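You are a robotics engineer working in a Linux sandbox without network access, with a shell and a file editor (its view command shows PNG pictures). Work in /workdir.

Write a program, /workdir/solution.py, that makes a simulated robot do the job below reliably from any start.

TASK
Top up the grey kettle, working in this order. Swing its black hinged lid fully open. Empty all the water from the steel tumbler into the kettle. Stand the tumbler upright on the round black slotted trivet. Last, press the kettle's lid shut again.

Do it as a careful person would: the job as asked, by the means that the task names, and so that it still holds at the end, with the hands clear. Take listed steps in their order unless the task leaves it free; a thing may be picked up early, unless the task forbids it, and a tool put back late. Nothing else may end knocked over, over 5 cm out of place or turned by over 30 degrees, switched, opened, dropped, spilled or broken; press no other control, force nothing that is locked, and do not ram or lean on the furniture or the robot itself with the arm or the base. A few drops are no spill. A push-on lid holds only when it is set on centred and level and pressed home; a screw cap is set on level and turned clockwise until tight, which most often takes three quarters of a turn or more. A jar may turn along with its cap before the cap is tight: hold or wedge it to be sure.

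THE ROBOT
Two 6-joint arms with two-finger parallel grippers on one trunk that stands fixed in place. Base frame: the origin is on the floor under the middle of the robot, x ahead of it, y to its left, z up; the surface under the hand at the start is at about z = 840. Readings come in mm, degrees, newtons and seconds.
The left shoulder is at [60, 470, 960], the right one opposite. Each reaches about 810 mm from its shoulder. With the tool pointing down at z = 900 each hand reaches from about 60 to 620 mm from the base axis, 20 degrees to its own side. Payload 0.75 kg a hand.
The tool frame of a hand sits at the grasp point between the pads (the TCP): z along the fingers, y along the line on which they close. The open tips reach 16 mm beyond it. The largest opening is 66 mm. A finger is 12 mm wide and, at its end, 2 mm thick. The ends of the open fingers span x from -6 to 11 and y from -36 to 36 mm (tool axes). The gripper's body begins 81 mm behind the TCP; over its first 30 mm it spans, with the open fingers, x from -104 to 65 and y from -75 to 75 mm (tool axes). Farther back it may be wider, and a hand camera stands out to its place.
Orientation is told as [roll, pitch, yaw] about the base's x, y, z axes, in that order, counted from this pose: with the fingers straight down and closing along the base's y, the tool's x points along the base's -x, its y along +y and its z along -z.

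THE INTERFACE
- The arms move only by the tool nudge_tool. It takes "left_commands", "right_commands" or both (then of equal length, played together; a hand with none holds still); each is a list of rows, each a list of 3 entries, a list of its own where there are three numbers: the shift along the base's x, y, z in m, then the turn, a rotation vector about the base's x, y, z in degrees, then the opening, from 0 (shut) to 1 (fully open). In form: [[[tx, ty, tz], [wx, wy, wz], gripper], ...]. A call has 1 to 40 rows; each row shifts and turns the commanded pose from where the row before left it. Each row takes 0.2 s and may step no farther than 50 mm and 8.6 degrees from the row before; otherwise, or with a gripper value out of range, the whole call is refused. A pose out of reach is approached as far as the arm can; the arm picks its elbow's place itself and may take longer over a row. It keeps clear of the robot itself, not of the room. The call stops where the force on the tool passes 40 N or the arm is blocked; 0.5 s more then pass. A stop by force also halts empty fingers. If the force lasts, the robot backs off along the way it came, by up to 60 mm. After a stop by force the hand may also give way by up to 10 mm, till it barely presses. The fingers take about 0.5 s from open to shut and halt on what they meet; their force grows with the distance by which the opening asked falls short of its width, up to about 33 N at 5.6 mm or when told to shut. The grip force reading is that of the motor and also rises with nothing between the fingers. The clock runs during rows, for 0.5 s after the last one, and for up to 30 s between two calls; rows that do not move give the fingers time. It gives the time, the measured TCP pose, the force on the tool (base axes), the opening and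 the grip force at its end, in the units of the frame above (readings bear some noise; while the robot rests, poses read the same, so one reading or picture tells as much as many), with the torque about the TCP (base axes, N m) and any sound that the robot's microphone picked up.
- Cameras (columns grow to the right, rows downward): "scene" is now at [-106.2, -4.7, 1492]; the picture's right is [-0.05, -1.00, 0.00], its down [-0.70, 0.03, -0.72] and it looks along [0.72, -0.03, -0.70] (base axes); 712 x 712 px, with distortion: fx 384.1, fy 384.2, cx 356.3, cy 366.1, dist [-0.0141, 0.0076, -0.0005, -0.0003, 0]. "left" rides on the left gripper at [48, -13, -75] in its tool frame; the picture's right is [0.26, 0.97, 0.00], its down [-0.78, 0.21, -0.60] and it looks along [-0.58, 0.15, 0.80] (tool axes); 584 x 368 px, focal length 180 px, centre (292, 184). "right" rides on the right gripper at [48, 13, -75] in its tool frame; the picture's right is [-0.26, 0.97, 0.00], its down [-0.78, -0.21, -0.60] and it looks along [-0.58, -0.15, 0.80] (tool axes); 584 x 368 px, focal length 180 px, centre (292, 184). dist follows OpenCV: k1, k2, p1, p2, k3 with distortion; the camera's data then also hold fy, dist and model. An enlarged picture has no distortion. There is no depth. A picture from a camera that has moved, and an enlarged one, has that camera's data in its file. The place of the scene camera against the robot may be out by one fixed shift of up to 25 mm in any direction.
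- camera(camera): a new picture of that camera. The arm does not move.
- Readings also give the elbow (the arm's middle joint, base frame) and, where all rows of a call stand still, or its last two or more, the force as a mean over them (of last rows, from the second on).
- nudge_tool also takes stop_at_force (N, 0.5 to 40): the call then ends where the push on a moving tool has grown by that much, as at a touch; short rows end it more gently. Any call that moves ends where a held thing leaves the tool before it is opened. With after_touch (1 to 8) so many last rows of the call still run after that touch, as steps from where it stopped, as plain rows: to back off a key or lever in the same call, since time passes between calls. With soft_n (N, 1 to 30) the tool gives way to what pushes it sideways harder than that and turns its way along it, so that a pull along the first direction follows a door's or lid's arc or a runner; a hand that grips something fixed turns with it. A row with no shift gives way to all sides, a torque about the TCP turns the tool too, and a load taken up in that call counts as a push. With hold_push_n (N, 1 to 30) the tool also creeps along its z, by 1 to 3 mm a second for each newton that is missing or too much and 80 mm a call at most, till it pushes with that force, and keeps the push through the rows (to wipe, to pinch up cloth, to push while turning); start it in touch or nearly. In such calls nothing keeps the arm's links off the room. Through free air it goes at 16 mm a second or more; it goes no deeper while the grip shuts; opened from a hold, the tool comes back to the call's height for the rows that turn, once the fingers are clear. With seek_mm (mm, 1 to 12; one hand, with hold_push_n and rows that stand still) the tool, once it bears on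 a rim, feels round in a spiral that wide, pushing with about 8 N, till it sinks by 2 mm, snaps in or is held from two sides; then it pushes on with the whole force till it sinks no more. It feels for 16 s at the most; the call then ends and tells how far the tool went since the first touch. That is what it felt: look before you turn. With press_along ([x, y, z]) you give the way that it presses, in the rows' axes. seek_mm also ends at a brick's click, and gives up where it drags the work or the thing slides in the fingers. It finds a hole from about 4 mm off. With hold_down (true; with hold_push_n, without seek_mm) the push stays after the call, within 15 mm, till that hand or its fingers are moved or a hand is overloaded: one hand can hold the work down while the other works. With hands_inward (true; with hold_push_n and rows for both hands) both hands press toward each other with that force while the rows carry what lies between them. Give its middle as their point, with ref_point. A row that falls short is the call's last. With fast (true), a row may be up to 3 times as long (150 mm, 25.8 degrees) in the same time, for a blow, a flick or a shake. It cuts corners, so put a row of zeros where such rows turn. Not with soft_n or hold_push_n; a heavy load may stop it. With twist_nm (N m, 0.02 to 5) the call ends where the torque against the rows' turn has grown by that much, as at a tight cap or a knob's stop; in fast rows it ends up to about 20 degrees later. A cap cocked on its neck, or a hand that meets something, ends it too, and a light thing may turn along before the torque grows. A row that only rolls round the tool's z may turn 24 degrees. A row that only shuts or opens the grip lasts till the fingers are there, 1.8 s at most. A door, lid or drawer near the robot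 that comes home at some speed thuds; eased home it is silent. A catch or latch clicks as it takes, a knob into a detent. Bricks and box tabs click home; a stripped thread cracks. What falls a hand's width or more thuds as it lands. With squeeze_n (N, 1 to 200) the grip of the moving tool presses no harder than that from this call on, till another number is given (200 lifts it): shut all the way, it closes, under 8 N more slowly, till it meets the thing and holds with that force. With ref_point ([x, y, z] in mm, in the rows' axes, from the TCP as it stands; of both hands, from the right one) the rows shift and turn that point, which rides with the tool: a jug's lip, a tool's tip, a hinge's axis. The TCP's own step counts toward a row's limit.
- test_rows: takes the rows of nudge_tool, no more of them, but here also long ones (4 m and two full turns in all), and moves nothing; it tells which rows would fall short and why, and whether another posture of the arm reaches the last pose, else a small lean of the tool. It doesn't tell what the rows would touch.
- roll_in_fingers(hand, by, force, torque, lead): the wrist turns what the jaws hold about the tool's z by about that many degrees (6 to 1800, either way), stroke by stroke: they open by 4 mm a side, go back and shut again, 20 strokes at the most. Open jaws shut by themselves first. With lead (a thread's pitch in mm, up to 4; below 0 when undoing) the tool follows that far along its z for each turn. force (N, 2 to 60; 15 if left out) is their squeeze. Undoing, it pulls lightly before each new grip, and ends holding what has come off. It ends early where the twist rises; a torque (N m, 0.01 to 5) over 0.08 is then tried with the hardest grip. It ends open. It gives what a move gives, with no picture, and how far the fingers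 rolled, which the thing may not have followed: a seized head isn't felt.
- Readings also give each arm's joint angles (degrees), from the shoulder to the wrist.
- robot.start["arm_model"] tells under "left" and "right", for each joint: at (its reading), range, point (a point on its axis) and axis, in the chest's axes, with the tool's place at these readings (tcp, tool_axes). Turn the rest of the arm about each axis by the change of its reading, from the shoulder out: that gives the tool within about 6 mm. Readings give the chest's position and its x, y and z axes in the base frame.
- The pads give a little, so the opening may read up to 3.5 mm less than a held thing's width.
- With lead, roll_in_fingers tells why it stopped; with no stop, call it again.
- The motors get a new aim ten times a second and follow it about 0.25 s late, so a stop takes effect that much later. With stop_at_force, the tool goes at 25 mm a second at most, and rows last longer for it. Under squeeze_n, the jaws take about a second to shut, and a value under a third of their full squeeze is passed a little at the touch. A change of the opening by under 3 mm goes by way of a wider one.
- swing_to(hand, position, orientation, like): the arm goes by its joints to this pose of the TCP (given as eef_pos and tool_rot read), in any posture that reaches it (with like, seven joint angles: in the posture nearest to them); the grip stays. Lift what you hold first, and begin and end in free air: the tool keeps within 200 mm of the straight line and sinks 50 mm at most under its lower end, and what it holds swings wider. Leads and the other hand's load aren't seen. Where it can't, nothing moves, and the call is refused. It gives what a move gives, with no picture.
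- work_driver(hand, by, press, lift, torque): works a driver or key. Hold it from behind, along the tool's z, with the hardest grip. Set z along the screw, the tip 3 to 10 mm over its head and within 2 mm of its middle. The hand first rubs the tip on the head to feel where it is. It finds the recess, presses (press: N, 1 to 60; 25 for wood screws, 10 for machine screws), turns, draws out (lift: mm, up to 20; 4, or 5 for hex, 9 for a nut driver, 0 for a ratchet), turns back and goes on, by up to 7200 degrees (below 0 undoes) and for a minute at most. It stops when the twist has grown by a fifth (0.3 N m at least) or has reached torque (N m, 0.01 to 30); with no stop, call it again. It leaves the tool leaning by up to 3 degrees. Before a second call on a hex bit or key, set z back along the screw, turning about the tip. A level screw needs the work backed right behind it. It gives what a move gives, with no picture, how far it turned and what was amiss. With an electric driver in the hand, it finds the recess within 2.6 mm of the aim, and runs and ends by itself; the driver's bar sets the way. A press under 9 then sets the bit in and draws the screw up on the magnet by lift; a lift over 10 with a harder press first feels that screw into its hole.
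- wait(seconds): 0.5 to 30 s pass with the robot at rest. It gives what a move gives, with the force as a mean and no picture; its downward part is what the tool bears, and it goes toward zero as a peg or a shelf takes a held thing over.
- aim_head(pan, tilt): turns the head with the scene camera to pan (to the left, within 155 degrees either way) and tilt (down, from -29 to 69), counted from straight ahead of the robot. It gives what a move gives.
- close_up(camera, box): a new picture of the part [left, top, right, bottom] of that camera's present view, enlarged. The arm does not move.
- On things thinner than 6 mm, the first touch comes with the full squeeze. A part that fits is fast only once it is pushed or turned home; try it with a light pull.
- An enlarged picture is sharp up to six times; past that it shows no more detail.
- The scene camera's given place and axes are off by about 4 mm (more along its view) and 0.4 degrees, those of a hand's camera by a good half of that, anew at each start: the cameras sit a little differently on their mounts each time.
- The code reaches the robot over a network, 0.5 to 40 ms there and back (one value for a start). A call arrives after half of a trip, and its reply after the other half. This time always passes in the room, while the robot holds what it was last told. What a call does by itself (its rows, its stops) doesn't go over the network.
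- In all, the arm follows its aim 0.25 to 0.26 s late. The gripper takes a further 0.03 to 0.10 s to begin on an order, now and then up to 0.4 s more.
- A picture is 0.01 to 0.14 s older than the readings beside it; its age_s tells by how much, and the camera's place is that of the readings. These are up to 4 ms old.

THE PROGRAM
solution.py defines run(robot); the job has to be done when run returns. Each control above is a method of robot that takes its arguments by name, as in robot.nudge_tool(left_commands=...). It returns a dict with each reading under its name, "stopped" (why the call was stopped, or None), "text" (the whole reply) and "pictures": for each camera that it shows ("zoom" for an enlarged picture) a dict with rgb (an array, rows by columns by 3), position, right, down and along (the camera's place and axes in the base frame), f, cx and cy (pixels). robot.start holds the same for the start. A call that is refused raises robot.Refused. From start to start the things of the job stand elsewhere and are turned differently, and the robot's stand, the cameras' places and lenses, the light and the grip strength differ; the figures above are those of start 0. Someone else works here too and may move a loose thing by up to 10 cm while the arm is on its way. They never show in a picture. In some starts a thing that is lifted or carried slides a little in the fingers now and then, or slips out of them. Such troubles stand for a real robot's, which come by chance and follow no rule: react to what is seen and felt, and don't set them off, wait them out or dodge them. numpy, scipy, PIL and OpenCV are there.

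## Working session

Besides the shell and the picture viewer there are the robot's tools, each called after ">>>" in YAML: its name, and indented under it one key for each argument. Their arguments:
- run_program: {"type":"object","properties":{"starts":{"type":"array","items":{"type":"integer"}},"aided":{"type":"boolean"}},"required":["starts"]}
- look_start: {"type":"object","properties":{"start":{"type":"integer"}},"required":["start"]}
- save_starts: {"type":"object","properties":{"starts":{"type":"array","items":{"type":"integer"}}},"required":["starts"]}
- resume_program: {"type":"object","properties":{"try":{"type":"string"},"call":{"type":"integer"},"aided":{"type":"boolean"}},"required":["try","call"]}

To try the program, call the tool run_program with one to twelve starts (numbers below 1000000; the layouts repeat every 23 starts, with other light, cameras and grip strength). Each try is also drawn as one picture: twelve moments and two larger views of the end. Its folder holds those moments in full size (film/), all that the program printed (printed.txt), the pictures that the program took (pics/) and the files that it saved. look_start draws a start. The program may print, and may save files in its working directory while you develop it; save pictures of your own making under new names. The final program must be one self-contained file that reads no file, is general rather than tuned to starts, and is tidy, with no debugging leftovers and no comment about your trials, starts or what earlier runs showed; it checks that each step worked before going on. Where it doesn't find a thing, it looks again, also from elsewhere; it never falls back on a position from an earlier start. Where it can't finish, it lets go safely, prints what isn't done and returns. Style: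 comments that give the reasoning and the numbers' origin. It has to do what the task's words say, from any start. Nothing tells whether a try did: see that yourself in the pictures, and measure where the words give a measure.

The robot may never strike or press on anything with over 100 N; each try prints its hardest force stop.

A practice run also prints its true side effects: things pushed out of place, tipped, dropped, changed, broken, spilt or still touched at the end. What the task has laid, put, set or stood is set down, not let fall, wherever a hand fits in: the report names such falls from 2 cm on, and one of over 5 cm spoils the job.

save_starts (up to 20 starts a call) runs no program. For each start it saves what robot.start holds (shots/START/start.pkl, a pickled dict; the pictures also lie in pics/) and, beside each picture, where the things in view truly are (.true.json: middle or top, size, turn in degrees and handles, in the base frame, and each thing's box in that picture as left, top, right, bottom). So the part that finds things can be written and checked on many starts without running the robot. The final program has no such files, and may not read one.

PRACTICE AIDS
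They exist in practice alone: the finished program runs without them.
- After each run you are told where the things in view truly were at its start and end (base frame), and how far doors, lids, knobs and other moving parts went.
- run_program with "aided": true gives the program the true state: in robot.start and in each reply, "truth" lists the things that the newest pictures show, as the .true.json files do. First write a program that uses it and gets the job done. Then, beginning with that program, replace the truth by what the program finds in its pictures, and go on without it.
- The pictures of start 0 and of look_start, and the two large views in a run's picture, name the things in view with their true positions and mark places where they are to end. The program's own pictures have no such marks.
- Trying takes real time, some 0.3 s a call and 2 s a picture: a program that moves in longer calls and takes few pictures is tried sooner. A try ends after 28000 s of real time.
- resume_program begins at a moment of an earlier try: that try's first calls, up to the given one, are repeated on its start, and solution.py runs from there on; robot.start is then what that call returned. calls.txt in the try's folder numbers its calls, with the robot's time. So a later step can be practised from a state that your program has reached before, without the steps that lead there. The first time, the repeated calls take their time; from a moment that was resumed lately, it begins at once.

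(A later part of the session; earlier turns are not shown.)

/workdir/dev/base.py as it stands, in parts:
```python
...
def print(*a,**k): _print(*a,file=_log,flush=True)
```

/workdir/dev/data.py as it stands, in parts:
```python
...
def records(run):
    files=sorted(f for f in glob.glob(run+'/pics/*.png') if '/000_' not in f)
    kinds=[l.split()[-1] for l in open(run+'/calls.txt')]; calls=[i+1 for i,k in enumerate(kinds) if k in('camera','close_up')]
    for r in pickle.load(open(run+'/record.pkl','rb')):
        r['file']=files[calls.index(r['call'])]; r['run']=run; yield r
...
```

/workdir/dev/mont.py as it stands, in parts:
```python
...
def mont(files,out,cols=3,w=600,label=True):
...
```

```bash
cd /workdir; for s in 9 4 19 22; do echo == $s; cut -c1-330 runs/021_start$s/log.txt | grep -v "^<  lower\|^> lower"; tail -4 runs/021_start$s/calls.txt | cut -c1-400; done
```

```text
== 9
> calibrate call 3 t 0.0
   sightings 22 [11, 11] misfit [0.3, 0.26, 0.18, 0.55, 0.3, 0.14, 0.27, 0.68, 0.28, 0.27, 0.23, 0.11, 0.06, 0.12, 0.09, 0.09, 0.07, 0.12, 0.09, 0.1, 0.06, 0.08] [-4.27, -1.64, -17.5, 0.1, -0.26, 0.59, -1.51, -0.08, 0.22, 6.59, 3.79, -5.12, 0.55, -0.39, 0.34, -2.27, -3.95, -0.66, -3.25, -1.33, -0.18, -0.06, 0.06, 0.78, -0.05, 0.
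<  calibrate  lid -0.0 kettle [500.0, 177.0, 938.0] 86.0 0 cup [280.0, -105.0, 888.0] 0 trivet [452.0, -181.0, 858.0] real 144.4
> swing_by_knob KnobPinch{'arm': 'left', 'turn': 30.0, 'lean': -40.0, 'swivel': 0.0, 'cost': 0.3} False call 103 t 122.8
<  swing_by_knob raised Setback('the fingers missed the knob')
> swing_by_knob KnobPinch{'arm': 'left', 'turn': 30.0, 'lean': -40.0, 'swivel': 0.0, 'cost': 0.3} False call 121 t 151.8
<  swing_by_knob raised Setback('the fingers missed the knob')
> swing_by_knob KnobPinch{'arm': 'left', 'turn': 30.0, 'lean': -40.0, 'swivel': 0.0, 'cost': 0.3} False call 134 t 170.3
<  swing_by_knob  lid 82.0 kettle [502.0, 176.0, 938.0] 88.0 0 cup [280.0, -105.0, 888.0] 0 trivet [452.0, -181.0, 858.0] real 32.7
> empty_tumbler call 161 t 209.1
> fetch   call 161 t 209.1
> pick_up Stand{'arm': 'left', 'place': [280.0, -105.0, 840.0], 'heading': -68.9, 'cost': 0.0} call 161 t 209.1
   in hand: off [3.4 7.3 5.5] tilt 0.2 1 open 52.6 q [-67.5  27.9  96.   -5.  -10.3   2.9]
<  pick_up  lid 82.0 kettle [502.0, 176.0, 938.0] 88.0 0 cup [286.0, -105.0, 952.0] 1 trivet [452.0, -181.0, 858.0] real 33.9
<  fetch Pour{'arm': 'left', 'heading': -6.1, 'way': 53.9, 'drift': 25.0, 'aim': [6.0, 0.0, 0.0], 'heights': [143.2, 124.0, 105.2, 87.6, 72.2, 61.4, 68.9, 76.8, 86.0, 96.1, 104.0, 115.3], 'cost': 6.2} lid 82.0 kettle [502.0, 176.0, 938.0] 88.0 0 cup [286.0, -105.0, 952.0] 1 trivet [452.0, -181.0, 858.0] real 36.6
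   in hand: off [ 8.3 -5.3  4.1] tilt 0.2 0 open 52.6 q [-55.7   6.   92.   53.7  48.  -73.1]
   in hand: off [ 5.4 -7.   2.3] tilt 45.3 45 open 52.6 q [-48.5  14.1  78.3  18.6  38.7 -83. ]
   in hand: off [ 7.2 -5.2 -1.6] tilt 107.7 107 open 52.4 q [-37.    6.8  80.7 -34.2  17.5 -87.9]
<  empty_tumbler  lid 81.9 kettle [502.0, 176.0, 938.0] 88.0 0 cup [440.0, 116.0, 1132.0] 1 trivet [452.0, -181.0, 858.0] real 302.7
> fetch   call 203 t 272.7
> pass_over  call 203 t 272.7
> put_down Stand{'arm': 'left', 'place': [280.0, -40.0, 840.0], 'heading': -66.5, 'cost': 0.0} call 203 t 272.7
   in hand: off [4.  9.1 5.3] tilt 0.6 0 open 52.5 q [-64.9  19.8 111.6  -4.2 -17.    2.6]
<  put_down  lid 81.9 kettle [502.0, 176.0, 938.0] 88.0 0 cup [287.0, -44.0, 888.0] 0 trivet [452.0, -181.0, 858.0] real 29.4
<  pass_over  lid 81.9 kettle [502.0, 176.0, 938.0] 88.0 0 cup [287.0, -44.0, 888.0] 0 trivet [452.0, -181.0, 858.0] real 43.9
> pick_up Stand{'arm': 'right', 'place': [287.0, -44.0, 840.0], 'heading': 61.8, 'cost': 0.0} call 222 t 302.5
   in hand: off [ 3.5 -8.7  0.1] tilt 0.2 0 open 55.1 q [ 60.7  10.2 128.    0.8 -20.7   0.5]
<  pick_up  lid 81.9 kettle [502.0, 176.0, 938.0] 88.0 0 cup [298.0, -47.0, 945.0] 0 trivet [452.0, -181.0, 858.0] real 28.2
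<  fetch Stand{'arm': 'right', 'place': [452.0, -181.0, 858.0], 'heading': 36.1, 'cost': 0.0} lid 81.9 kettle [502.0, 176.0, 938.0] 88.0 0 cup [298.0, -47.0, 945.0] 0 trivet [452.0, -181.0, 858.0] real 72.2
> put_down Stand{'arm': 'right', 'place': [452.0, -181.0, 858.0], 'heading': 36.1, 'cost': 0.0} call 242 t 327.1
   in hand: off [ 5.1 -7.8  0.2] tilt 0.6 1 open 55.1 q [ 35.3   8.9 125.6   0.  -16.2   1. ]
<  put_down  lid 81.9 kettle [502.0, 176.0, 938.0] 88.0 0 cup [462.0, -184.0, 906.0] 0 trivet [452.0, -181.0, 858.0] real 20.0
> shut_lid call 265 t 356.7
> swing_by_knob KnobPinch{'arm': 'left', 'turn': 30.0, 'lean': -40.0, 'swivel': 0.0, 'cost': 0.3} True call 265 t 356.7
<  swing_by_knob raised Setback('the left arm cannot swing there (it found no way there; nothing moved)')
<  shut_lid raised Setback('the left arm cannot swing there (it found no way there; nothing moved)')
> shut_lid call 274 t 368.4
> swing_by_knob KnobPinch{'arm': 'left', 'turn': 30.0, 'lean': -40.0, 'swivel': 0.0, 'cost': 0.3} True call 274 t 368.4
<  swing_by_knob raised Setback('the left arm cannot swing there (it found no way there; nothing moved)')
<  shut_lid raised Setback('the left arm cannot swing there (it found no way there; nothing moved)')
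> shut_lid call 283 t 380.1
> swing_by_knob KnobPinch{'arm': 'left', 'turn': 30.0, 'lean': -40.0, 'swivel': 0.0, 'cost': 0.3} True call 283 t 380.1
<  swing_by_knob raised Setback('the left arm cannot swing there (it found no way there; nothing moved)')
<  shut_lid raised Setback('the left arm cannot swing there (it found no way there; nothing moved)')
> shut_lid call 292 t 391.7
> swing_by_knob KnobPinch{'arm': 'left', 'turn': 30.0, 'lean': -40.0, 'swivel': 0.0, 'cost': 0.3} True call 292 t 391.7
<  swing_by_knob raised Setback('the left arm cannot swing there (it found no way there; nothing moved)')
<  shut_lid raised Setback('the left arm cannot swing there (it found no way there; nothing moved)')
> shut_lid call 301 t 403.3
> swing_by_knob KnobPinch{'arm': 'left', 'turn': 30.0, 'lean': -40.0, 'swivel': 0.0, 'cost': 0.3} True call 301 t 403.3
<  swing_by_knob raised Setback('the left arm cannot swing there (it found no way there; nothing moved)')
<  shut_lid raised Setback('the left arm cannot swing there (it found no way there; nothing moved)')
307 414.9 s swing_to
308 414.9 s close_up
309 414.9 s close_up
310 415.0 s close_up
== 4
> calibrate call 3 t 0.0
   sightings 22 [11, 11] misfit [0.05, 0.09, 0.07, 0.06, 0.13, 0.11, 0.11, 0.1, 0.08, 0.09, 0.08, 0.08, 0.07, 0.08, 0.1, 0.09, 0.06, 0.08, 0.15, 0.09, 0.06, 0.06] [0.45, 1.46, -6.4, 0.31, -0.29, -0.7, -0.94, -0.01, 0.02, 1.28, -1.72, 2.35, 0.14, 0.0, -0.5, -0.84, 0.4, 2.97, -1.64, -5.86, -0.11, 0.09, 0.03, -0.69, -0.47, 0.08, 0.
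<  calibrate  lid -0.0 kettle [469.0, 80.0, 938.0] 82.0 0 cup [348.0, -244.0, 888.0] 0 trivet [526.0, -178.0, 858.0] real 135.3
> swing_by_knob KnobPinch{'arm': 'left', 'turn': 30.0, 'lean': -40.0, 'swivel': 0.0, 'cost': 0.4} False call 102 t 122.8
<  swing_by_knob  lid 82.0 kettle [469.0, 80.0, 938.0] 82.0 0 cup [348.0, -244.0, 888.0] 0 trivet [526.0, -178.0, 858.0] real 23.0
> empty_tumbler call 121 t 155.0
> fetch   call 121 t 155.0
> pick_up Stand{'arm': 'right', 'place': [348.0, -244.0, 840.0], 'heading': 2.2, 'cost': 0.8} call 121 t 155.0
   in hand: off [1.1 1.3 1. ] tilt 0.5 1 open 54.2 q [ 62.5   1.4 141.6 -96.   49.1 140. ]
<  pick_up  lid 82.0 kettle [469.0, 80.0, 938.0] 82.0 0 cup [349.0, -245.0, 946.0] 1 trivet [526.0, -178.0, 858.0] real 26.3
<  fetch Pour{'arm': 'right', 'heading': 32.2, 'way': 122.2, 'drift': 0.0, 'aim': [6.0, 0.0, 0.0], 'heights': [118.0, 113.7, 99.3, 82.9, 79.9, 74.2, 67.1, 60.2, 74.6, 89.0, 99.7, 110.5], 'cost': 1.3} lid 82.0 kettle [469.0, 80.0, 938.0] 82.0 0 cup [349.0, -245.0, 946.0] 1 trivet [526.0, -178.0, 858.0] real 28.1
   in hand: off [0.3 2.3 0.6] tilt 0.3 0 open 54.2 q [ 54.1  15.4  85.3 -47.2  25.7  55.9]
   in hand: off [0.7 3.  3. ] tilt 44.8 45 open 54.2 q [ 57.6  26.8  70.  -70.7  44.3  34.8]
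   in hand: off [0.3 0.3 5.1] tilt 108.0 108 open 53.8 q [  62.2   31.8   60.4 -102.7   55.4   -5. ]
<  empty_tumbler  lid 81.9 kettle [469.0, 80.0, 938.0] 82.0 0 cup [462.0, -37.0, 1112.0] 0 trivet [526.0, -178.0, 858.0] real 294.0
> fetch   call 162 t 214.3
<  fetch Stand{'arm': 'right', 'place': [526.0, -178.0, 858.0], 'heading': 32.1, 'cost': 0.0} lid 81.9 kettle [469.0, 80.0, 938.0] 82.0 0 cup [462.0, -37.0, 1112.0] 0 trivet [526.0, -178.0, 858.0] real 0.0
> put_down Stand{'arm': 'right', 'place': [526.0, -178.0, 858.0], 'heading': 32.1, 'cost': 0.0} call 162 t 214.3
   in hand: off [1.9 2.3 1.6] tilt 0.8 1 open 53.8 q [ 32.9  18.  112.   -0.8 -12.7   3.1]
<  put_down  lid 81.9 kettle [469.0, 80.0, 938.0] 82.0 0 cup [528.0, -176.0, 906.0] 0 trivet [526.0, -178.0, 858.0] real 40.6
> shut_lid call 187 t 244.2
> swing_by_knob KnobPinch{'arm': 'left', 'turn': 30.0, 'lean': -40.0, 'swivel': 0.0, 'cost': 0.4} True call 187 t 244.2
<  swing_by_knob raised Setback('the left arm cannot swing there (it found no way there; nothing moved)')
<  shut_lid raised Setback('the left arm cannot swing there (it found no way there; nothing moved)')
> shut_lid call 196 t 255.7
> swing_by_knob KnobPinch{'arm': 'left', 'turn': 30.0, 'lean': -40.0, 'swivel': 0.0, 'cost': 0.4} True call 196 t 255.7
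<  swing_by_knob raised Setback('the left arm cannot swing there (it found no way there; nothing moved)')
<  shut_lid raised Setback('the left arm cannot swing there (it found no way there; nothing moved)')
> shut_lid call 205 t 267.2
> swing_by_knob KnobPinch{'arm': 'left', 'turn': 30.0, 'lean': -40.0, 'swivel': 0.0, 'cost': 0.4} True call 205 t 267.2
<  swing_by_knob raised Setback('the left arm cannot swing there (it found no way there; nothing moved)')
<  shut_lid raised Setback('the left arm cannot swing there (it found no way there; nothing moved)')
> shut_lid call 214 t 278.6
> swing_by_knob KnobPinch{'arm': 'left', 'turn': 30.0, 'lean': -40.0, 'swivel': 0.0, 'cost': 0.4} True call 214 t 278.6
<  swing_by_knob raised Setback('the left arm cannot swing there (it found no way there; nothing moved)')
<  shut_lid raised Setback('the left arm cannot swing there (it found no way there; nothing moved)')
> shut_lid call 223 t 290.1
> swing_by_knob KnobPinch{'arm': 'left', 'turn': 30.0, 'lean': -40.0, 'swivel': 0.0, 'cost': 0.4} True call 223 t 290.1
<  swing_by_knob raised Setback('the left arm cannot swing there (it found no way there; nothing moved)')
<  shut_lid raised Setback('the left arm cannot swing there (it found no way there; nothing moved)')
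229 301.5 s swing_to
230 301.5 s close_up
231 301.6 s close_up
232 301.6 s close_up
== 19
> calibrate call 3 t 0.0
   sightings 22 [11, 11] misfit [0.08, 0.08, 0.07, 0.15, 0.06, 0.1, 0.11, 0.09, 0.1, 0.08, 0.07, 0.08, 0.05, 0.07, 0.05, 0.1, 0.07, 0.07, 0.12, 0.07, 0.06, 0.06] [-5.58, 6.02, -8.17, -0.03, -0.36, 0.25, 0.14, -0.06, 0.23, 0.22, 1.98, 0.33, 0.11, 0.02, 0.18, 0.49, -0.13, 1.7, -0.38, -1.96, -0.28, -0.13, 0.0, -0.1, 0.19, -0.14, 1.
<  calibrate  lid -0.0 kettle [449.0, 49.0, 938.0] -62.0 0 cup [265.0, -168.0, 888.0] 0 trivet [365.0, -329.0, 858.0] real 136.3
> swing_by_knob KnobPinch{'arm': 'right', 'turn': 130.0, 'lean': 50.0, 'swivel': -10.0, 'cost': 1.7} False call 103 t 122.0
   ! moved 115 nudge_tool kettle [ 4. -1.  0.] yaw -62.0 -67.0 nearest tcp 176 t 147.0
<  swing_by_knob  lid 81.9 kettle [455.0, 45.0, 938.0] -70.0 0 cup [265.0, -168.0, 888.0] 0 trivet [365.0, -329.0, 858.0] real 24.3
> empty_tumbler call 123 t 158.0
> fetch   call 123 t 158.0
> pick_up Stand{'arm': 'right', 'place': [265.0, -168.0, 840.0], 'heading': 19.9, 'cost': 0.8} call 123 t 158.0
   in hand: off [-1.3 -2.6 -0.4] tilt 0.4 1 open 54.1 q [ 79.4   1.5 141.4 -96.6  48.3 138.8]
<  pick_up  lid 81.9 kettle [455.0, 45.0, 938.0] -70.0 0 cup [265.0, -172.0, 942.0] 1 trivet [365.0, -329.0, 858.0] real 23.3
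<  fetch Pour{'arm': 'right', 'heading': 34.8, 'way': -40.2, 'drift': 0.0, 'aim': [0.0, 18.0, 0.0], 'heights': [125.2, 113.6, 99.2, 83.0, 68.3, 75.5, 82.6, 87.7, 93.8, 100.7, 108.4, 116.4], 'cost': 4.4} lid 81.9 kettle [455.0, 45.0, 938.0] -70.0 0 cup [265.0, -172.0, 942.0] 1 trivet [365.0, -329.0, 858.0] real 25.2
   in hand: off [-0.7 -5.3 -0.5] tilt 0.6 0 open 54.1 q [ 69.9  22.6  72.7 -53.6  39.8  63.9]
   in hand: off [-1.7 -4.2  4.6] tilt 44.9 45 open 54.1 q [63.3 29.  62.6 -5.1 26.2 57.2]
   in hand: off [-3.6  1.6  6.3] tilt 108.1 109 open 53.7 q [53.2 26.5 60.  72.8 27.7 40.3]
<  empty_tumbler  lid 81.8 kettle [455.0, 45.0, 938.0] -70.0 0 cup [364.0, 60.0, 1108.0] 1 trivet [365.0, -329.0, 858.0] real 293.5
> fetch   call 159 t 212.7
<  fetch Stand{'arm': 'right', 'place': [365.0, -329.0, 858.0], 'heading': -23.1, 'cost': 1.1} lid 81.8 kettle [455.0, 45.0, 938.0] -70.0 0 cup [364.0, 60.0, 1108.0] 1 trivet [365.0, -329.0, 858.0] real 0.0
> put_down Stand{'arm': 'right', 'place': [365.0, -329.0, 858.0], 'heading': -23.1, 'cost': 1.1} call 159 t 212.7
   in hand: off [-1.1  0.1 -0.8] tilt 0.4 1 open 53.7 q [ 54.3  -0.8 139.  -79.7  59.7 133.3]
   ! off the path right q [ 54.5  11.2 140.8 -89.1  59.1 150.7] meant [ 54.4  12.2 141.3 -88.7  58.2 150.9] tcp error [3.7 2.8 9.3] call 170
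<  put_down  lid 81.8 kettle [455.0, 45.0, 938.0] -70.0 0 cup [367.0, -325.0, 906.0] 0 trivet [365.0, -329.0, 858.0] real 37.2
> shut_lid call 179 t 240.3
> swing_by_knob KnobPinch{'arm': 'right', 'turn': 290.0, 'lean': -60.0, 'swivel': 0.0, 'cost': 0.8} True call 179 t 240.3
<  swing_by_knob raised Setback('the right arm cannot swing there (it found no way there; nothing moved)')
<  shut_lid raised Setback('the right arm cannot swing there (it found no way there; nothing moved)')
> shut_lid call 187 t 250.0
> swing_by_knob KnobPinch{'arm': 'right', 'turn': 290.0, 'lean': -60.0, 'swivel': 0.0, 'cost': 0.8} True call 187 t 250.0
<  swing_by_knob raised Setback('the right arm cannot swing there (it found no way there; nothing moved)')
<  shut_lid raised Setback('the right arm cannot swing there (it found no way there; nothing moved)')
> shut_lid call 196 t 260.1
> swing_by_knob KnobPinch{'arm': 'right', 'turn': 290.0, 'lean': -60.0, 'swivel': 0.0, 'cost': 0.8} True call 196 t 260.1
<  swing_by_knob raised Setback('the right arm cannot swing there (it found no way there; nothing moved)')
<  shut_lid raised Setback('the right arm cannot swing there (it found no way there; nothing moved)')
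> shut_lid call 204 t 269.6
> swing_by_knob KnobPinch{'arm': 'right', 'turn': 290.0, 'lean': -60.0, 'swivel': 0.0, 'cost': 0.8} True call 204 t 269.6
<  swing_by_knob raised Setback('the right arm cannot swing there (it found no way there; nothing moved)')
<  shut_lid raised Setback('the right arm cannot swing there (it found no way there; nothing moved)')
> shut_lid call 213 t 279.8
> swing_by_knob KnobPinch{'arm': 'right', 'turn': 290.0, 'lean': -60.0, 'swivel': 0.0, 'cost': 0.8} True call 213 t 279.8
<  swing_by_knob raised Setback('the right arm cannot swing there (it found no way there; nothing moved)')
<  shut_lid raised Setback('the right arm cannot swing there (it found no way there; nothing moved)')
218 289.3 s swing_to
219 289.3 s close_up
220 289.3 s close_up
221 289.4 s close_up
== 22
> calibrate call 3 t 0.0
   sightings 22 [11, 11] misfit [0.11, 0.11, 0.09, 0.07, 0.16, 0.06, 0.11, 0.09, 0.07, 0.07, 0.07, 0.1, 0.09, 0.09, 0.12, 0.12, 0.1, 0.12, 0.11, 0.11, 0.07, 0.06] [-2.03, 2.33, -2.94, 0.11, 0.1, 0.09, -1.3, 0.15, -0.27, 3.51, 0.12, -2.39, 0.34, 0.05, -0.03, -0.29, 0.76, 1.01, -0.9, -1.55, -0.03, -0.0, -0.0, -0.28, -0.43, 0.0, 0.
<  calibrate  lid -0.0 kettle [559.0, 100.0, 938.0] 20.0 0 cup [334.0, 7.0, 888.0] 0 trivet [496.0, -202.0, 858.0] real 143.7
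> swing_by_knob KnobPinch{'arm': 'left', 'turn': 260.0, 'lean': 70.0, 'swivel': 0.0, 'cost': 3.2} False call 105 t 124.6
<  swing_by_knob  lid 82.0 kettle [559.0, 99.0, 938.0] 21.0 0 cup [334.0, 7.0, 888.0] 0 trivet [496.0, -202.0, 858.0] real 31.0
> empty_tumbler call 133 t 167.6
> fetch   call 133 t 167.6
> pick_up Stand{'arm': 'right', 'place': [334.0, 7.0, 840.0], 'heading': 60.2, 'cost': 0.0} call 133 t 167.6
   in hand: off [ 0.2 -3.2  0.1] tilt 0.2 0 open 54.7 q [ 60.6  20.  112.7   1.  -16.1  -3.8]
<  pick_up  lid 82.0 kettle [559.0, 99.0, 938.0] 21.0 0 cup [336.0, 5.0, 943.0] 0 trivet [496.0, -202.0, 858.0] real 26.9
<  fetch Pour{'arm': 'right', 'heading': 60.0, 'way': -30.0, 'drift': 0.0, 'aim': [13.0, 14.0, 0.0], 'heights': [118.0, 113.7, 102.3, 84.7, 79.9, 74.2, 64.1, 53.0, 49.9, 46.1, 60.5, 74.9], 'cost': 3.5} lid 82.0 kettle [559.0, 99.0, 938.0] 21.0 0 cup [336.0, 5.0, 943.0] 0 trivet [496.0, -202.0, 858.0] real 29.1
   in hand: off [ 1.6 -1.8 -0.2] tilt 0.0 0 open 54.7 q [ 52.4  27.7  66.5  16.2  23.4 -21.1]
   in hand: off [ 0.8 -1.5  1.4] tilt 44.8 45 open 54.7 q [ 48.4  40.7  46.9  53.9  37.  -13.3]
   in hand: off [ 0.6 -0.9  2.4] tilt 107.9 108 open 54.3 q [ 43.7  44.5  43.9 100.3  42.2   6.8]
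<  empty_tumbler  lid 81.9 kettle [559.0, 99.0, 938.0] 21.0 0 cup [448.0, 59.0, 1109.0] 0 trivet [496.0, -202.0, 858.0] real 247.6
> fetch   call 167 t 218.5
<  fetch Stand{'arm': 'right', 'place': [496.0, -202.0, 858.0], 'heading': 31.6, 'cost': 0.0} lid 81.9 kettle [559.0, 99.0, 938.0] 21.0 0 cup [448.0, 59.0, 1109.0] 0 trivet [496.0, -202.0, 858.0] real 0.0
> put_down Stand{'arm': 'right', 'place': [496.0, -202.0, 858.0], 'heading': 31.6, 'cost': 0.0} call 167 t 218.5
   in hand: off [ 3.  -1.6 -0. ] tilt 0.3 1 open 54.4 q [ 32.   12.  120.6  -0.3 -16.4  -1.9]
<  put_down  lid 81.9 kettle [559.0, 99.0, 938.0] 21.0 0 cup [499.0, -201.0, 906.0] 0 trivet [496.0, -202.0, 858.0] real 40.5
> shut_lid call 188 t 246.7
> swing_by_knob KnobPinch{'arm': 'left', 'turn': 260.0, 'lean': 70.0, 'swivel': 0.0, 'cost': 2.8} True call 188 t 246.7
<  swing_by_knob raised Setback('the left arm cannot swing there (it found no way there; nothing moved)')
<  shut_lid raised Setback('the left arm cannot swing there (it found no way there; nothing moved)')
> shut_lid call 194 t 253.0
> swing_by_knob KnobPinch{'arm': 'left', 'turn': 260.0, 'lean': 70.0, 'swivel': 0.0, 'cost': 2.8} True call 194 t 253.0
<  swing_by_knob raised Setback('the left arm cannot swing there (it found no way there; nothing moved)')
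<  shut_lid raised Setback('the left arm cannot swing there (it found no way there; nothing moved)')
> shut_lid call 200 t 259.2
> swing_by_knob KnobPinch{'arm': 'left', 'turn': 260.0, 'lean': 70.0, 'swivel': 0.0, 'cost': 2.8} True call 200 t 259.2
<  swing_by_knob raised Setback('the left arm cannot swing there (it found no way there; nothing moved)')
<  shut_lid raised Setback('the left arm cannot swing there (it found no way there; nothing moved)')
> shut_lid call 206 t 265.5
> swing_by_knob KnobPinch{'arm': 'left', 'turn': 260.0, 'lean': 70.0, 'swivel': 0.0, 'cost': 2.8} True call 206 t 265.5
<  swing_by_knob raised Setback('the left arm cannot swing there (it found no way there; nothing moved)')
<  shut_lid raised Setback('the left arm cannot swing there (it found no way there; nothing moved)')
> shut_lid call 212 t 271.8
> swing_by_knob KnobPinch{'arm': 'left', 'turn': 260.0, 'lean': 70.0, 'swivel': 0.0, 'cost': 2.8} True call 212 t 271.8
<  swing_by_knob raised Setback('the left arm cannot swing there (it found no way there; nothing moved)')
<  shut_lid raised Setback('the left arm cannot swing there (it found no way there; nothing moved)')
215 278.1 s swing_to
216 278.1 s close_up
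217 278.2 s close_up
218 278.2 s close_up
```

```bash
cd /workdir; cat dev/data.py dev/mont.py dev/v1.py; python3 - <<'EOF'
exec(open('dev/data.py').read())
from mont import mont
fs=[]
for s in (9,11,4,12,15,16,17,18,19,20,21,22):
    R=records(f'runs/021_start{s}'); fs.append([r['file'] for r in R if r['tag']=='survey'][0])
mont(fs,'dev/a.png',4,480)
EOF
```

```text
exec(open('/workdir/dev/off.py').read())
from mont import mont
def true_kettle(T):
    l=T['kettle lid']; ax=np.array(l['axis'],float); y=T['kettle']['yaw']; h=vec(cos(y),sin(y),0); o=np.array(l['pivot'])-61.5*h
    return Kettle(o[0],o[1],y+180,l['now'])
def records(run):
    files=sorted(f for f in glob.glob(run+'/pics/*.png') if '/000_' not in f)
    kinds=[l.split()[-1] for l in open(run+'/calls.txt')]; calls=[i+1 for i,k in enumerate(kinds) if k in('camera','close_up')]
    for r in pickle.load(open(run+'/record.pkl','rb')):
        r['file']=files[calls.index(r['call'])]; r['run']=run; yield r
def setup(r):
    """arms as they were, and the view with the calibrated camera"""
    cal=Calibration(arms); cal.use(r['errors'])
    for a,rd,o in zip(arms,r['readings'],r['openings']): a.reading=rd; a.q=rd[0]; a.opening=o
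    if r['camera']:
        a=arms[SIDES.index(r['camera'])]; return a.true_view(loadview(r['file']),a.reading)
    return loadview(r['file'],r['errors'][:6])
def draw(v,pts,scale=1,gain=1.6,im=None,colour=(0,255,0)):
    if im is None: im=cv2.resize(cv2.convertScaleAbs(v.rgb[...,::-1],alpha=gain),None,fx=scale,fy=scale,interpolation=cv2.INTER_CUBIC)
    for p in v.pixel(np.asarray(pts))[v.depth(np.asarray(pts))>5]*scale: cv2.circle(im,(int(np.clip(p[0],-9999,9999)),int(np.clip(p[1],-9999,9999))),1,colour,-1)
    return im
import sys,cv2,numpy as np
def mont(files,out,cols=3,w=600,label=True):
    ims=[]
    for f in files:
        im=cv2.imread(f) if isinstance(f,str) else f
        s=w/im.shape[1]; im=cv2.resize(im,None,fx=s,fy=s,interpolation=cv2.INTER_AREA if s<1 else cv2.INTER_CUBIC)
        if label and isinstance(f,str): cv2.putText(im,'/'.join(f.split('/')[-3::2]),(3,14),0,0.45,(0,255,255),1)
        ims.append(im)
    rows=[]
    for i in range(0,len(ims),cols):
        r=ims[i:i+cols]; h=max(a.shape[0] for a in r)
        row=np.zeros((h,w*cols,3),np.uint8)
        for j,a in enumerate(r): row[:a.shape[0],j*w:j*w+min(w,a.shape[1])]=a[:,:w]
        rows.append(row)
    cv2.imwrite(out,np.vstack(rows))
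if __name__=='__main__':
    mont(sys.argv[4:],sys.argv[1],int(sys.argv[2]),int(sys.argv[3]))
exec(open('/workdir/dev/data.py').read())
ims=[]
for s in (9,0,2,5,3,6):
    n=0
    for r in records(f'runs/017_start{s}'):
        if r['tag']=='follow Kettle' and r['camera'] and n<(4 if s==9 else 1):
            v=setup(r); K=true_kettle(r['T']); n+=1
            im=draw(v,np.vstack([K.world(ring(60,196,60)),K.on_lid(ring(12,0,20)+K.KNOB,K.lid),K.world(ring(79,8,60))]),2)
            cv2.putText(im,r['file'],(5,20),0,.8,(0,255,255),2); ims.append(im)
mont(ims,'dev/a.png',3,640)
```

View /workdir/dev/a.png

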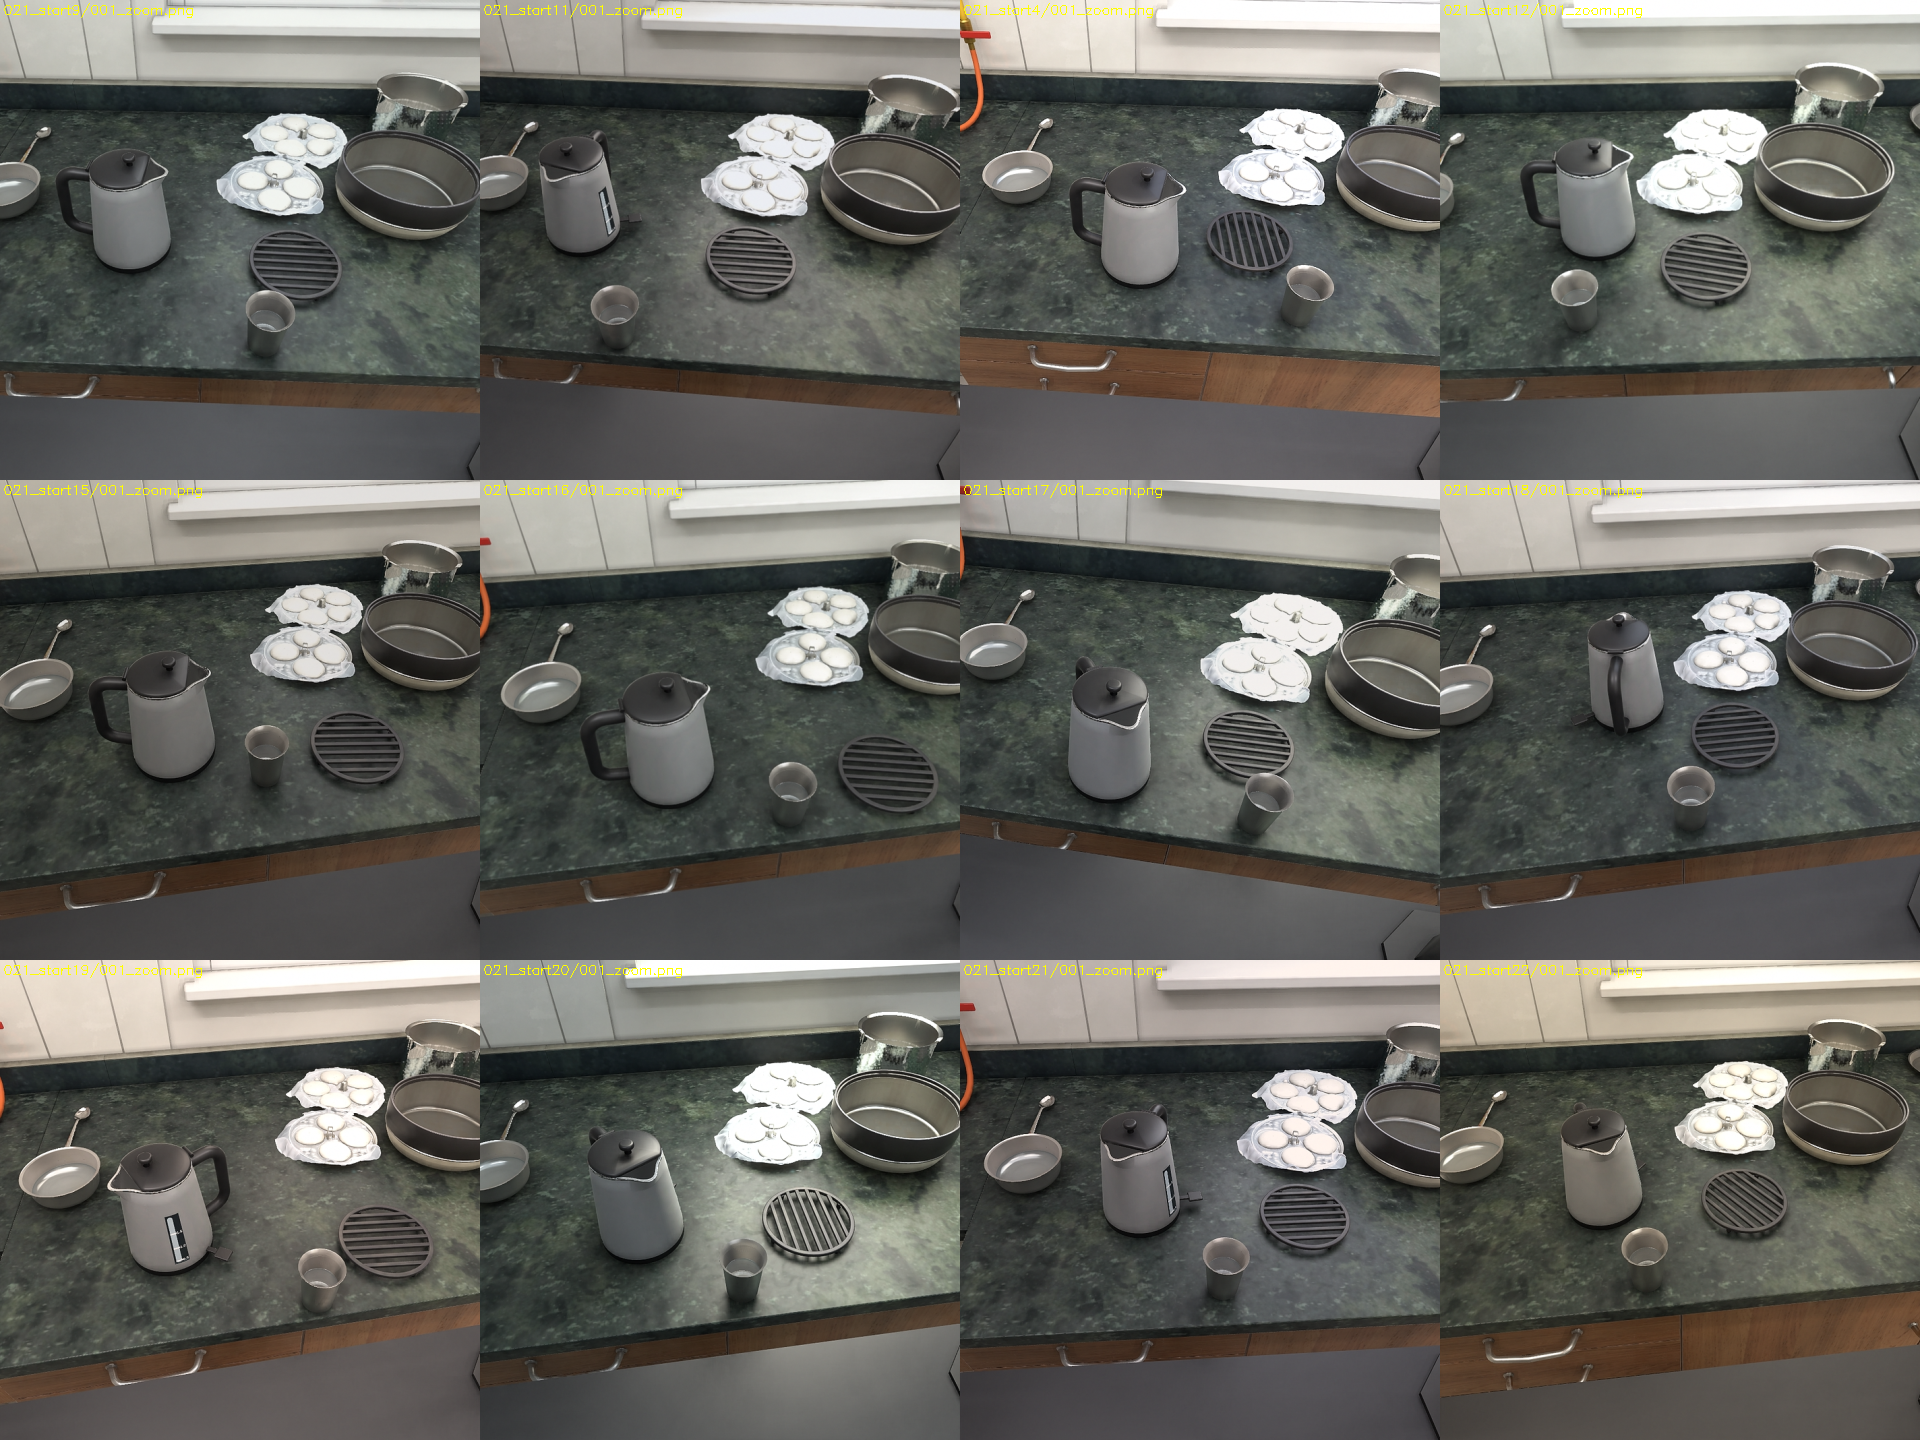

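```bash
cd /workdir; python3 - <<'EOF'
exec(open('dev/data.py').read())
ims=[]
for s in (9,11,18,19,20,22):
    R=list(records(f'runs/021_start{s}')); K=[r for r in R if r['tag']=='find kettle']
    for r in ([r for r in K if r['T']['kettle lid']['now']<5][1],[r for r in K if r['T']['kettle lid']['now']>70][0]):
        im=cv2.convertScaleAbs(cv2.imread(r['file']),alpha=1.4); ims.append(im)
print(im.shape)
mont(ims,'dev/a.png',4,480)
EOF
```

```text
(712, 712, 3)
```

View /workdir/dev/a.png

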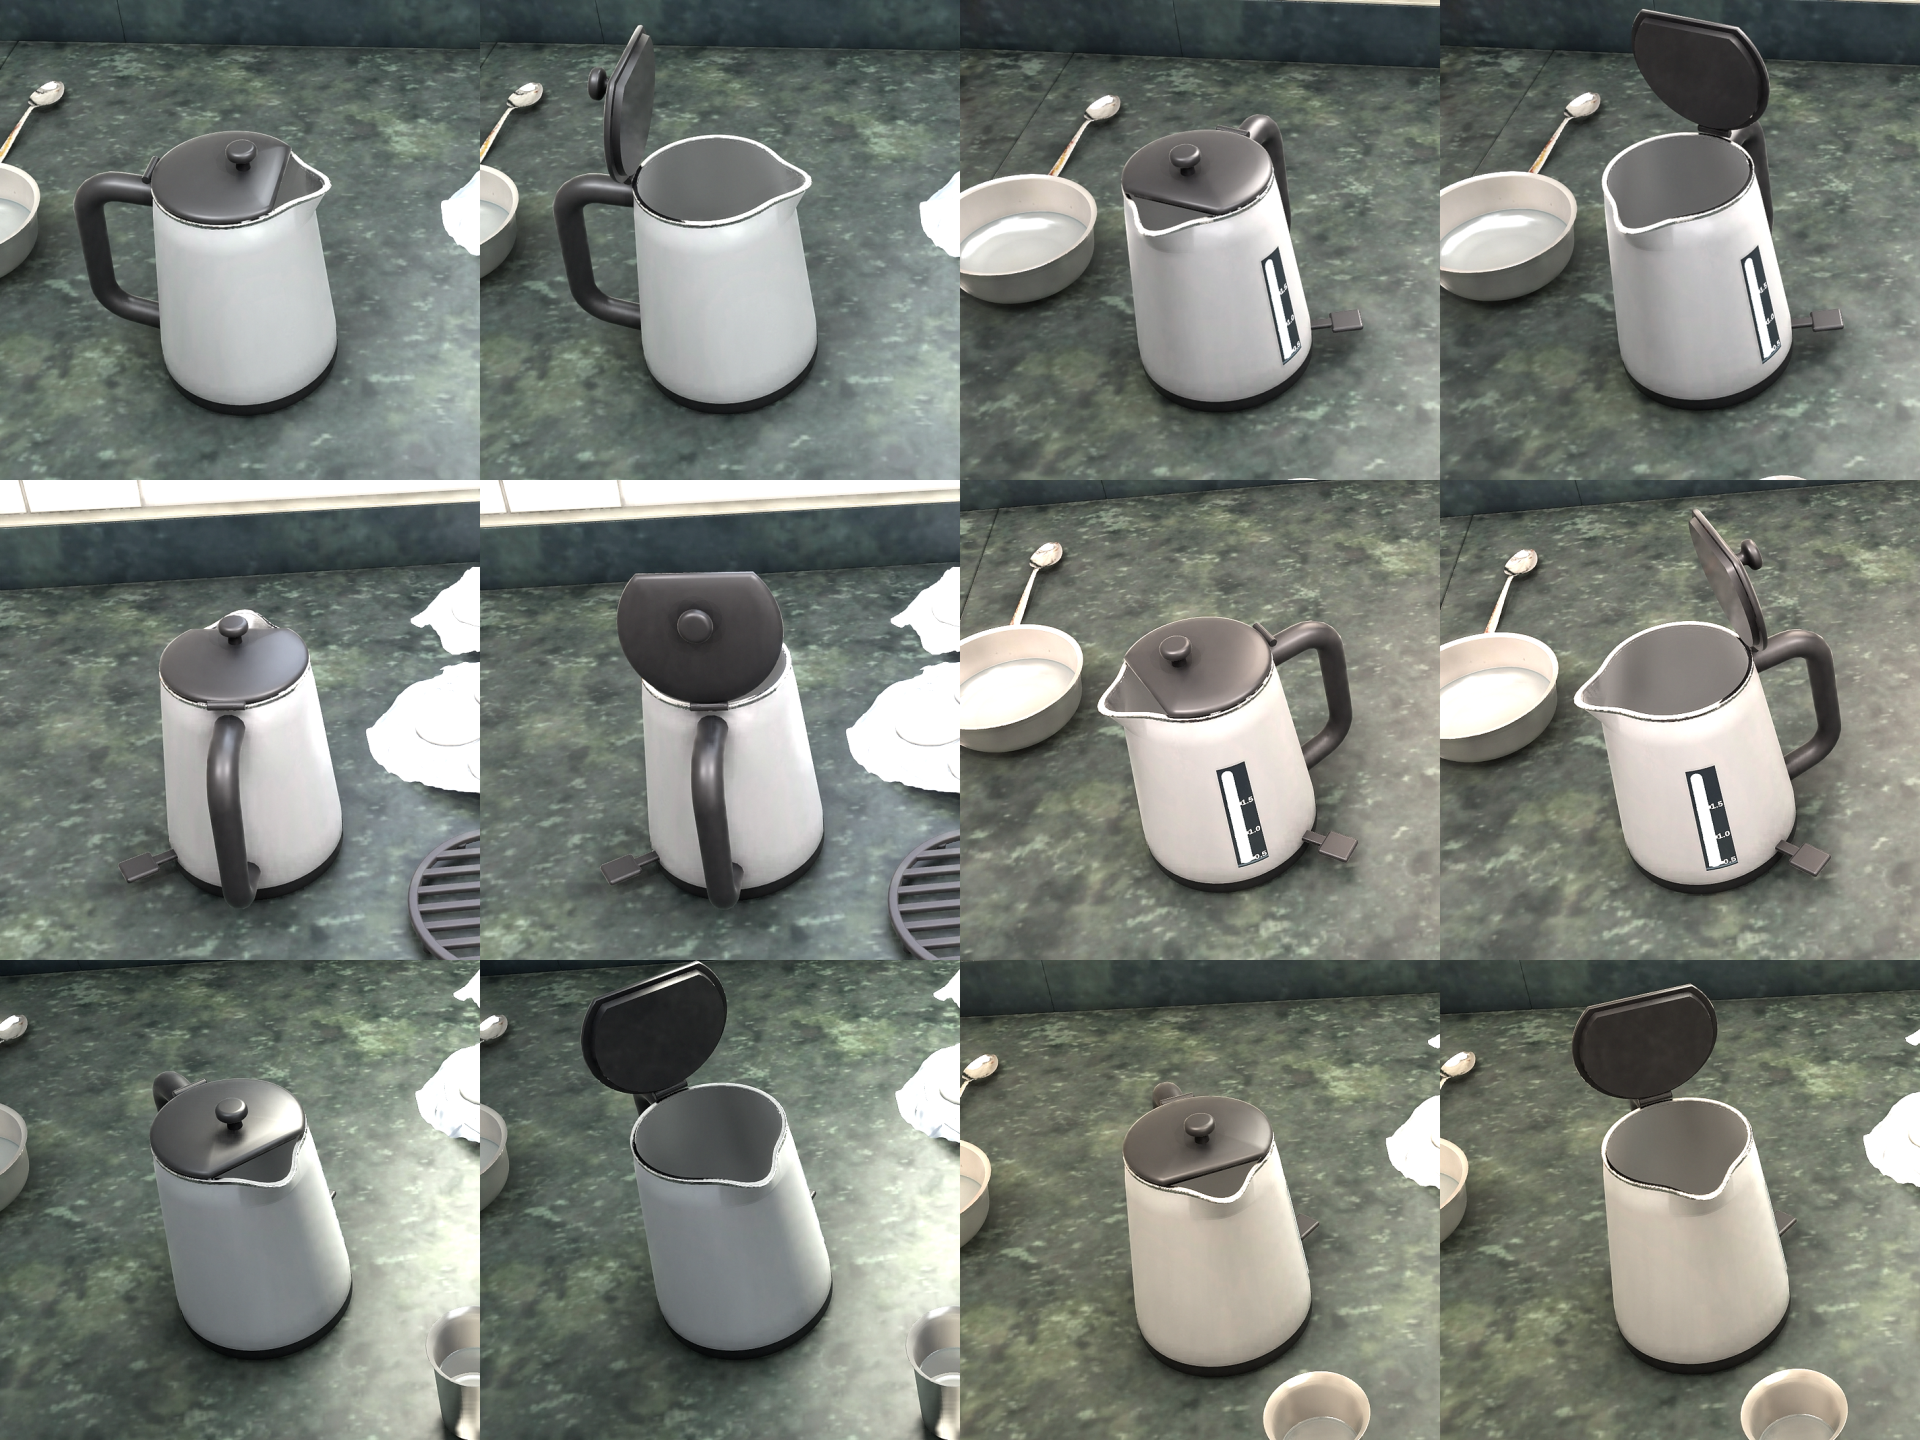

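```bash
cd /workdir; python3 - <<'EOF'
exec(open('dev/data.py').read())
ims=[]
for s in (20,15,18):
    R=list(records(f'runs/021_start{s}'))
    pick=[r for r in R if r['tag']=='find tumbler'][-1:]+[r for r in R if r['tag']=='follow Tumbler' and not r['camera']][1:2]+[r for r in R if r['tag']=='hand' and not r['camera']][:4]
    for r in pick:
        im=cv2.convertScaleAbs(cv2.imread(r['file']),alpha=1.4); ims.append(cv2.resize(im,(320,320),interpolation=cv2.INTER_AREA))
A=np.vstack([np.hstack(ims[i:i+6]) for i in (0,6,12)])
ims=[]
for s in (20,15):
    R=list(records(f'runs/021_start{s}'))
    pick=[r for r in R if r['tag']=='follow Tumbler' and r['camera']][1:2]+[r for r in R if r['tag']=='hand' and r['camera']][:4:1][0::1][:1]+[r for r in R if r['tag']=='hand' and r['camera']][2:4]
    for r in pick:
        im=cv2.convertScaleAbs(cv2.imread(r['file']),alpha=1.4); ims.append(cv2.resize(im,(480,302),interpolation=cv2.INTER_AREA))
cv2.imwrite('dev/a.png',np.vstack([A,np.hstack(ims[:4]),np.hstack(ims[4:])]))
EOF
```

```text
(no output)
```

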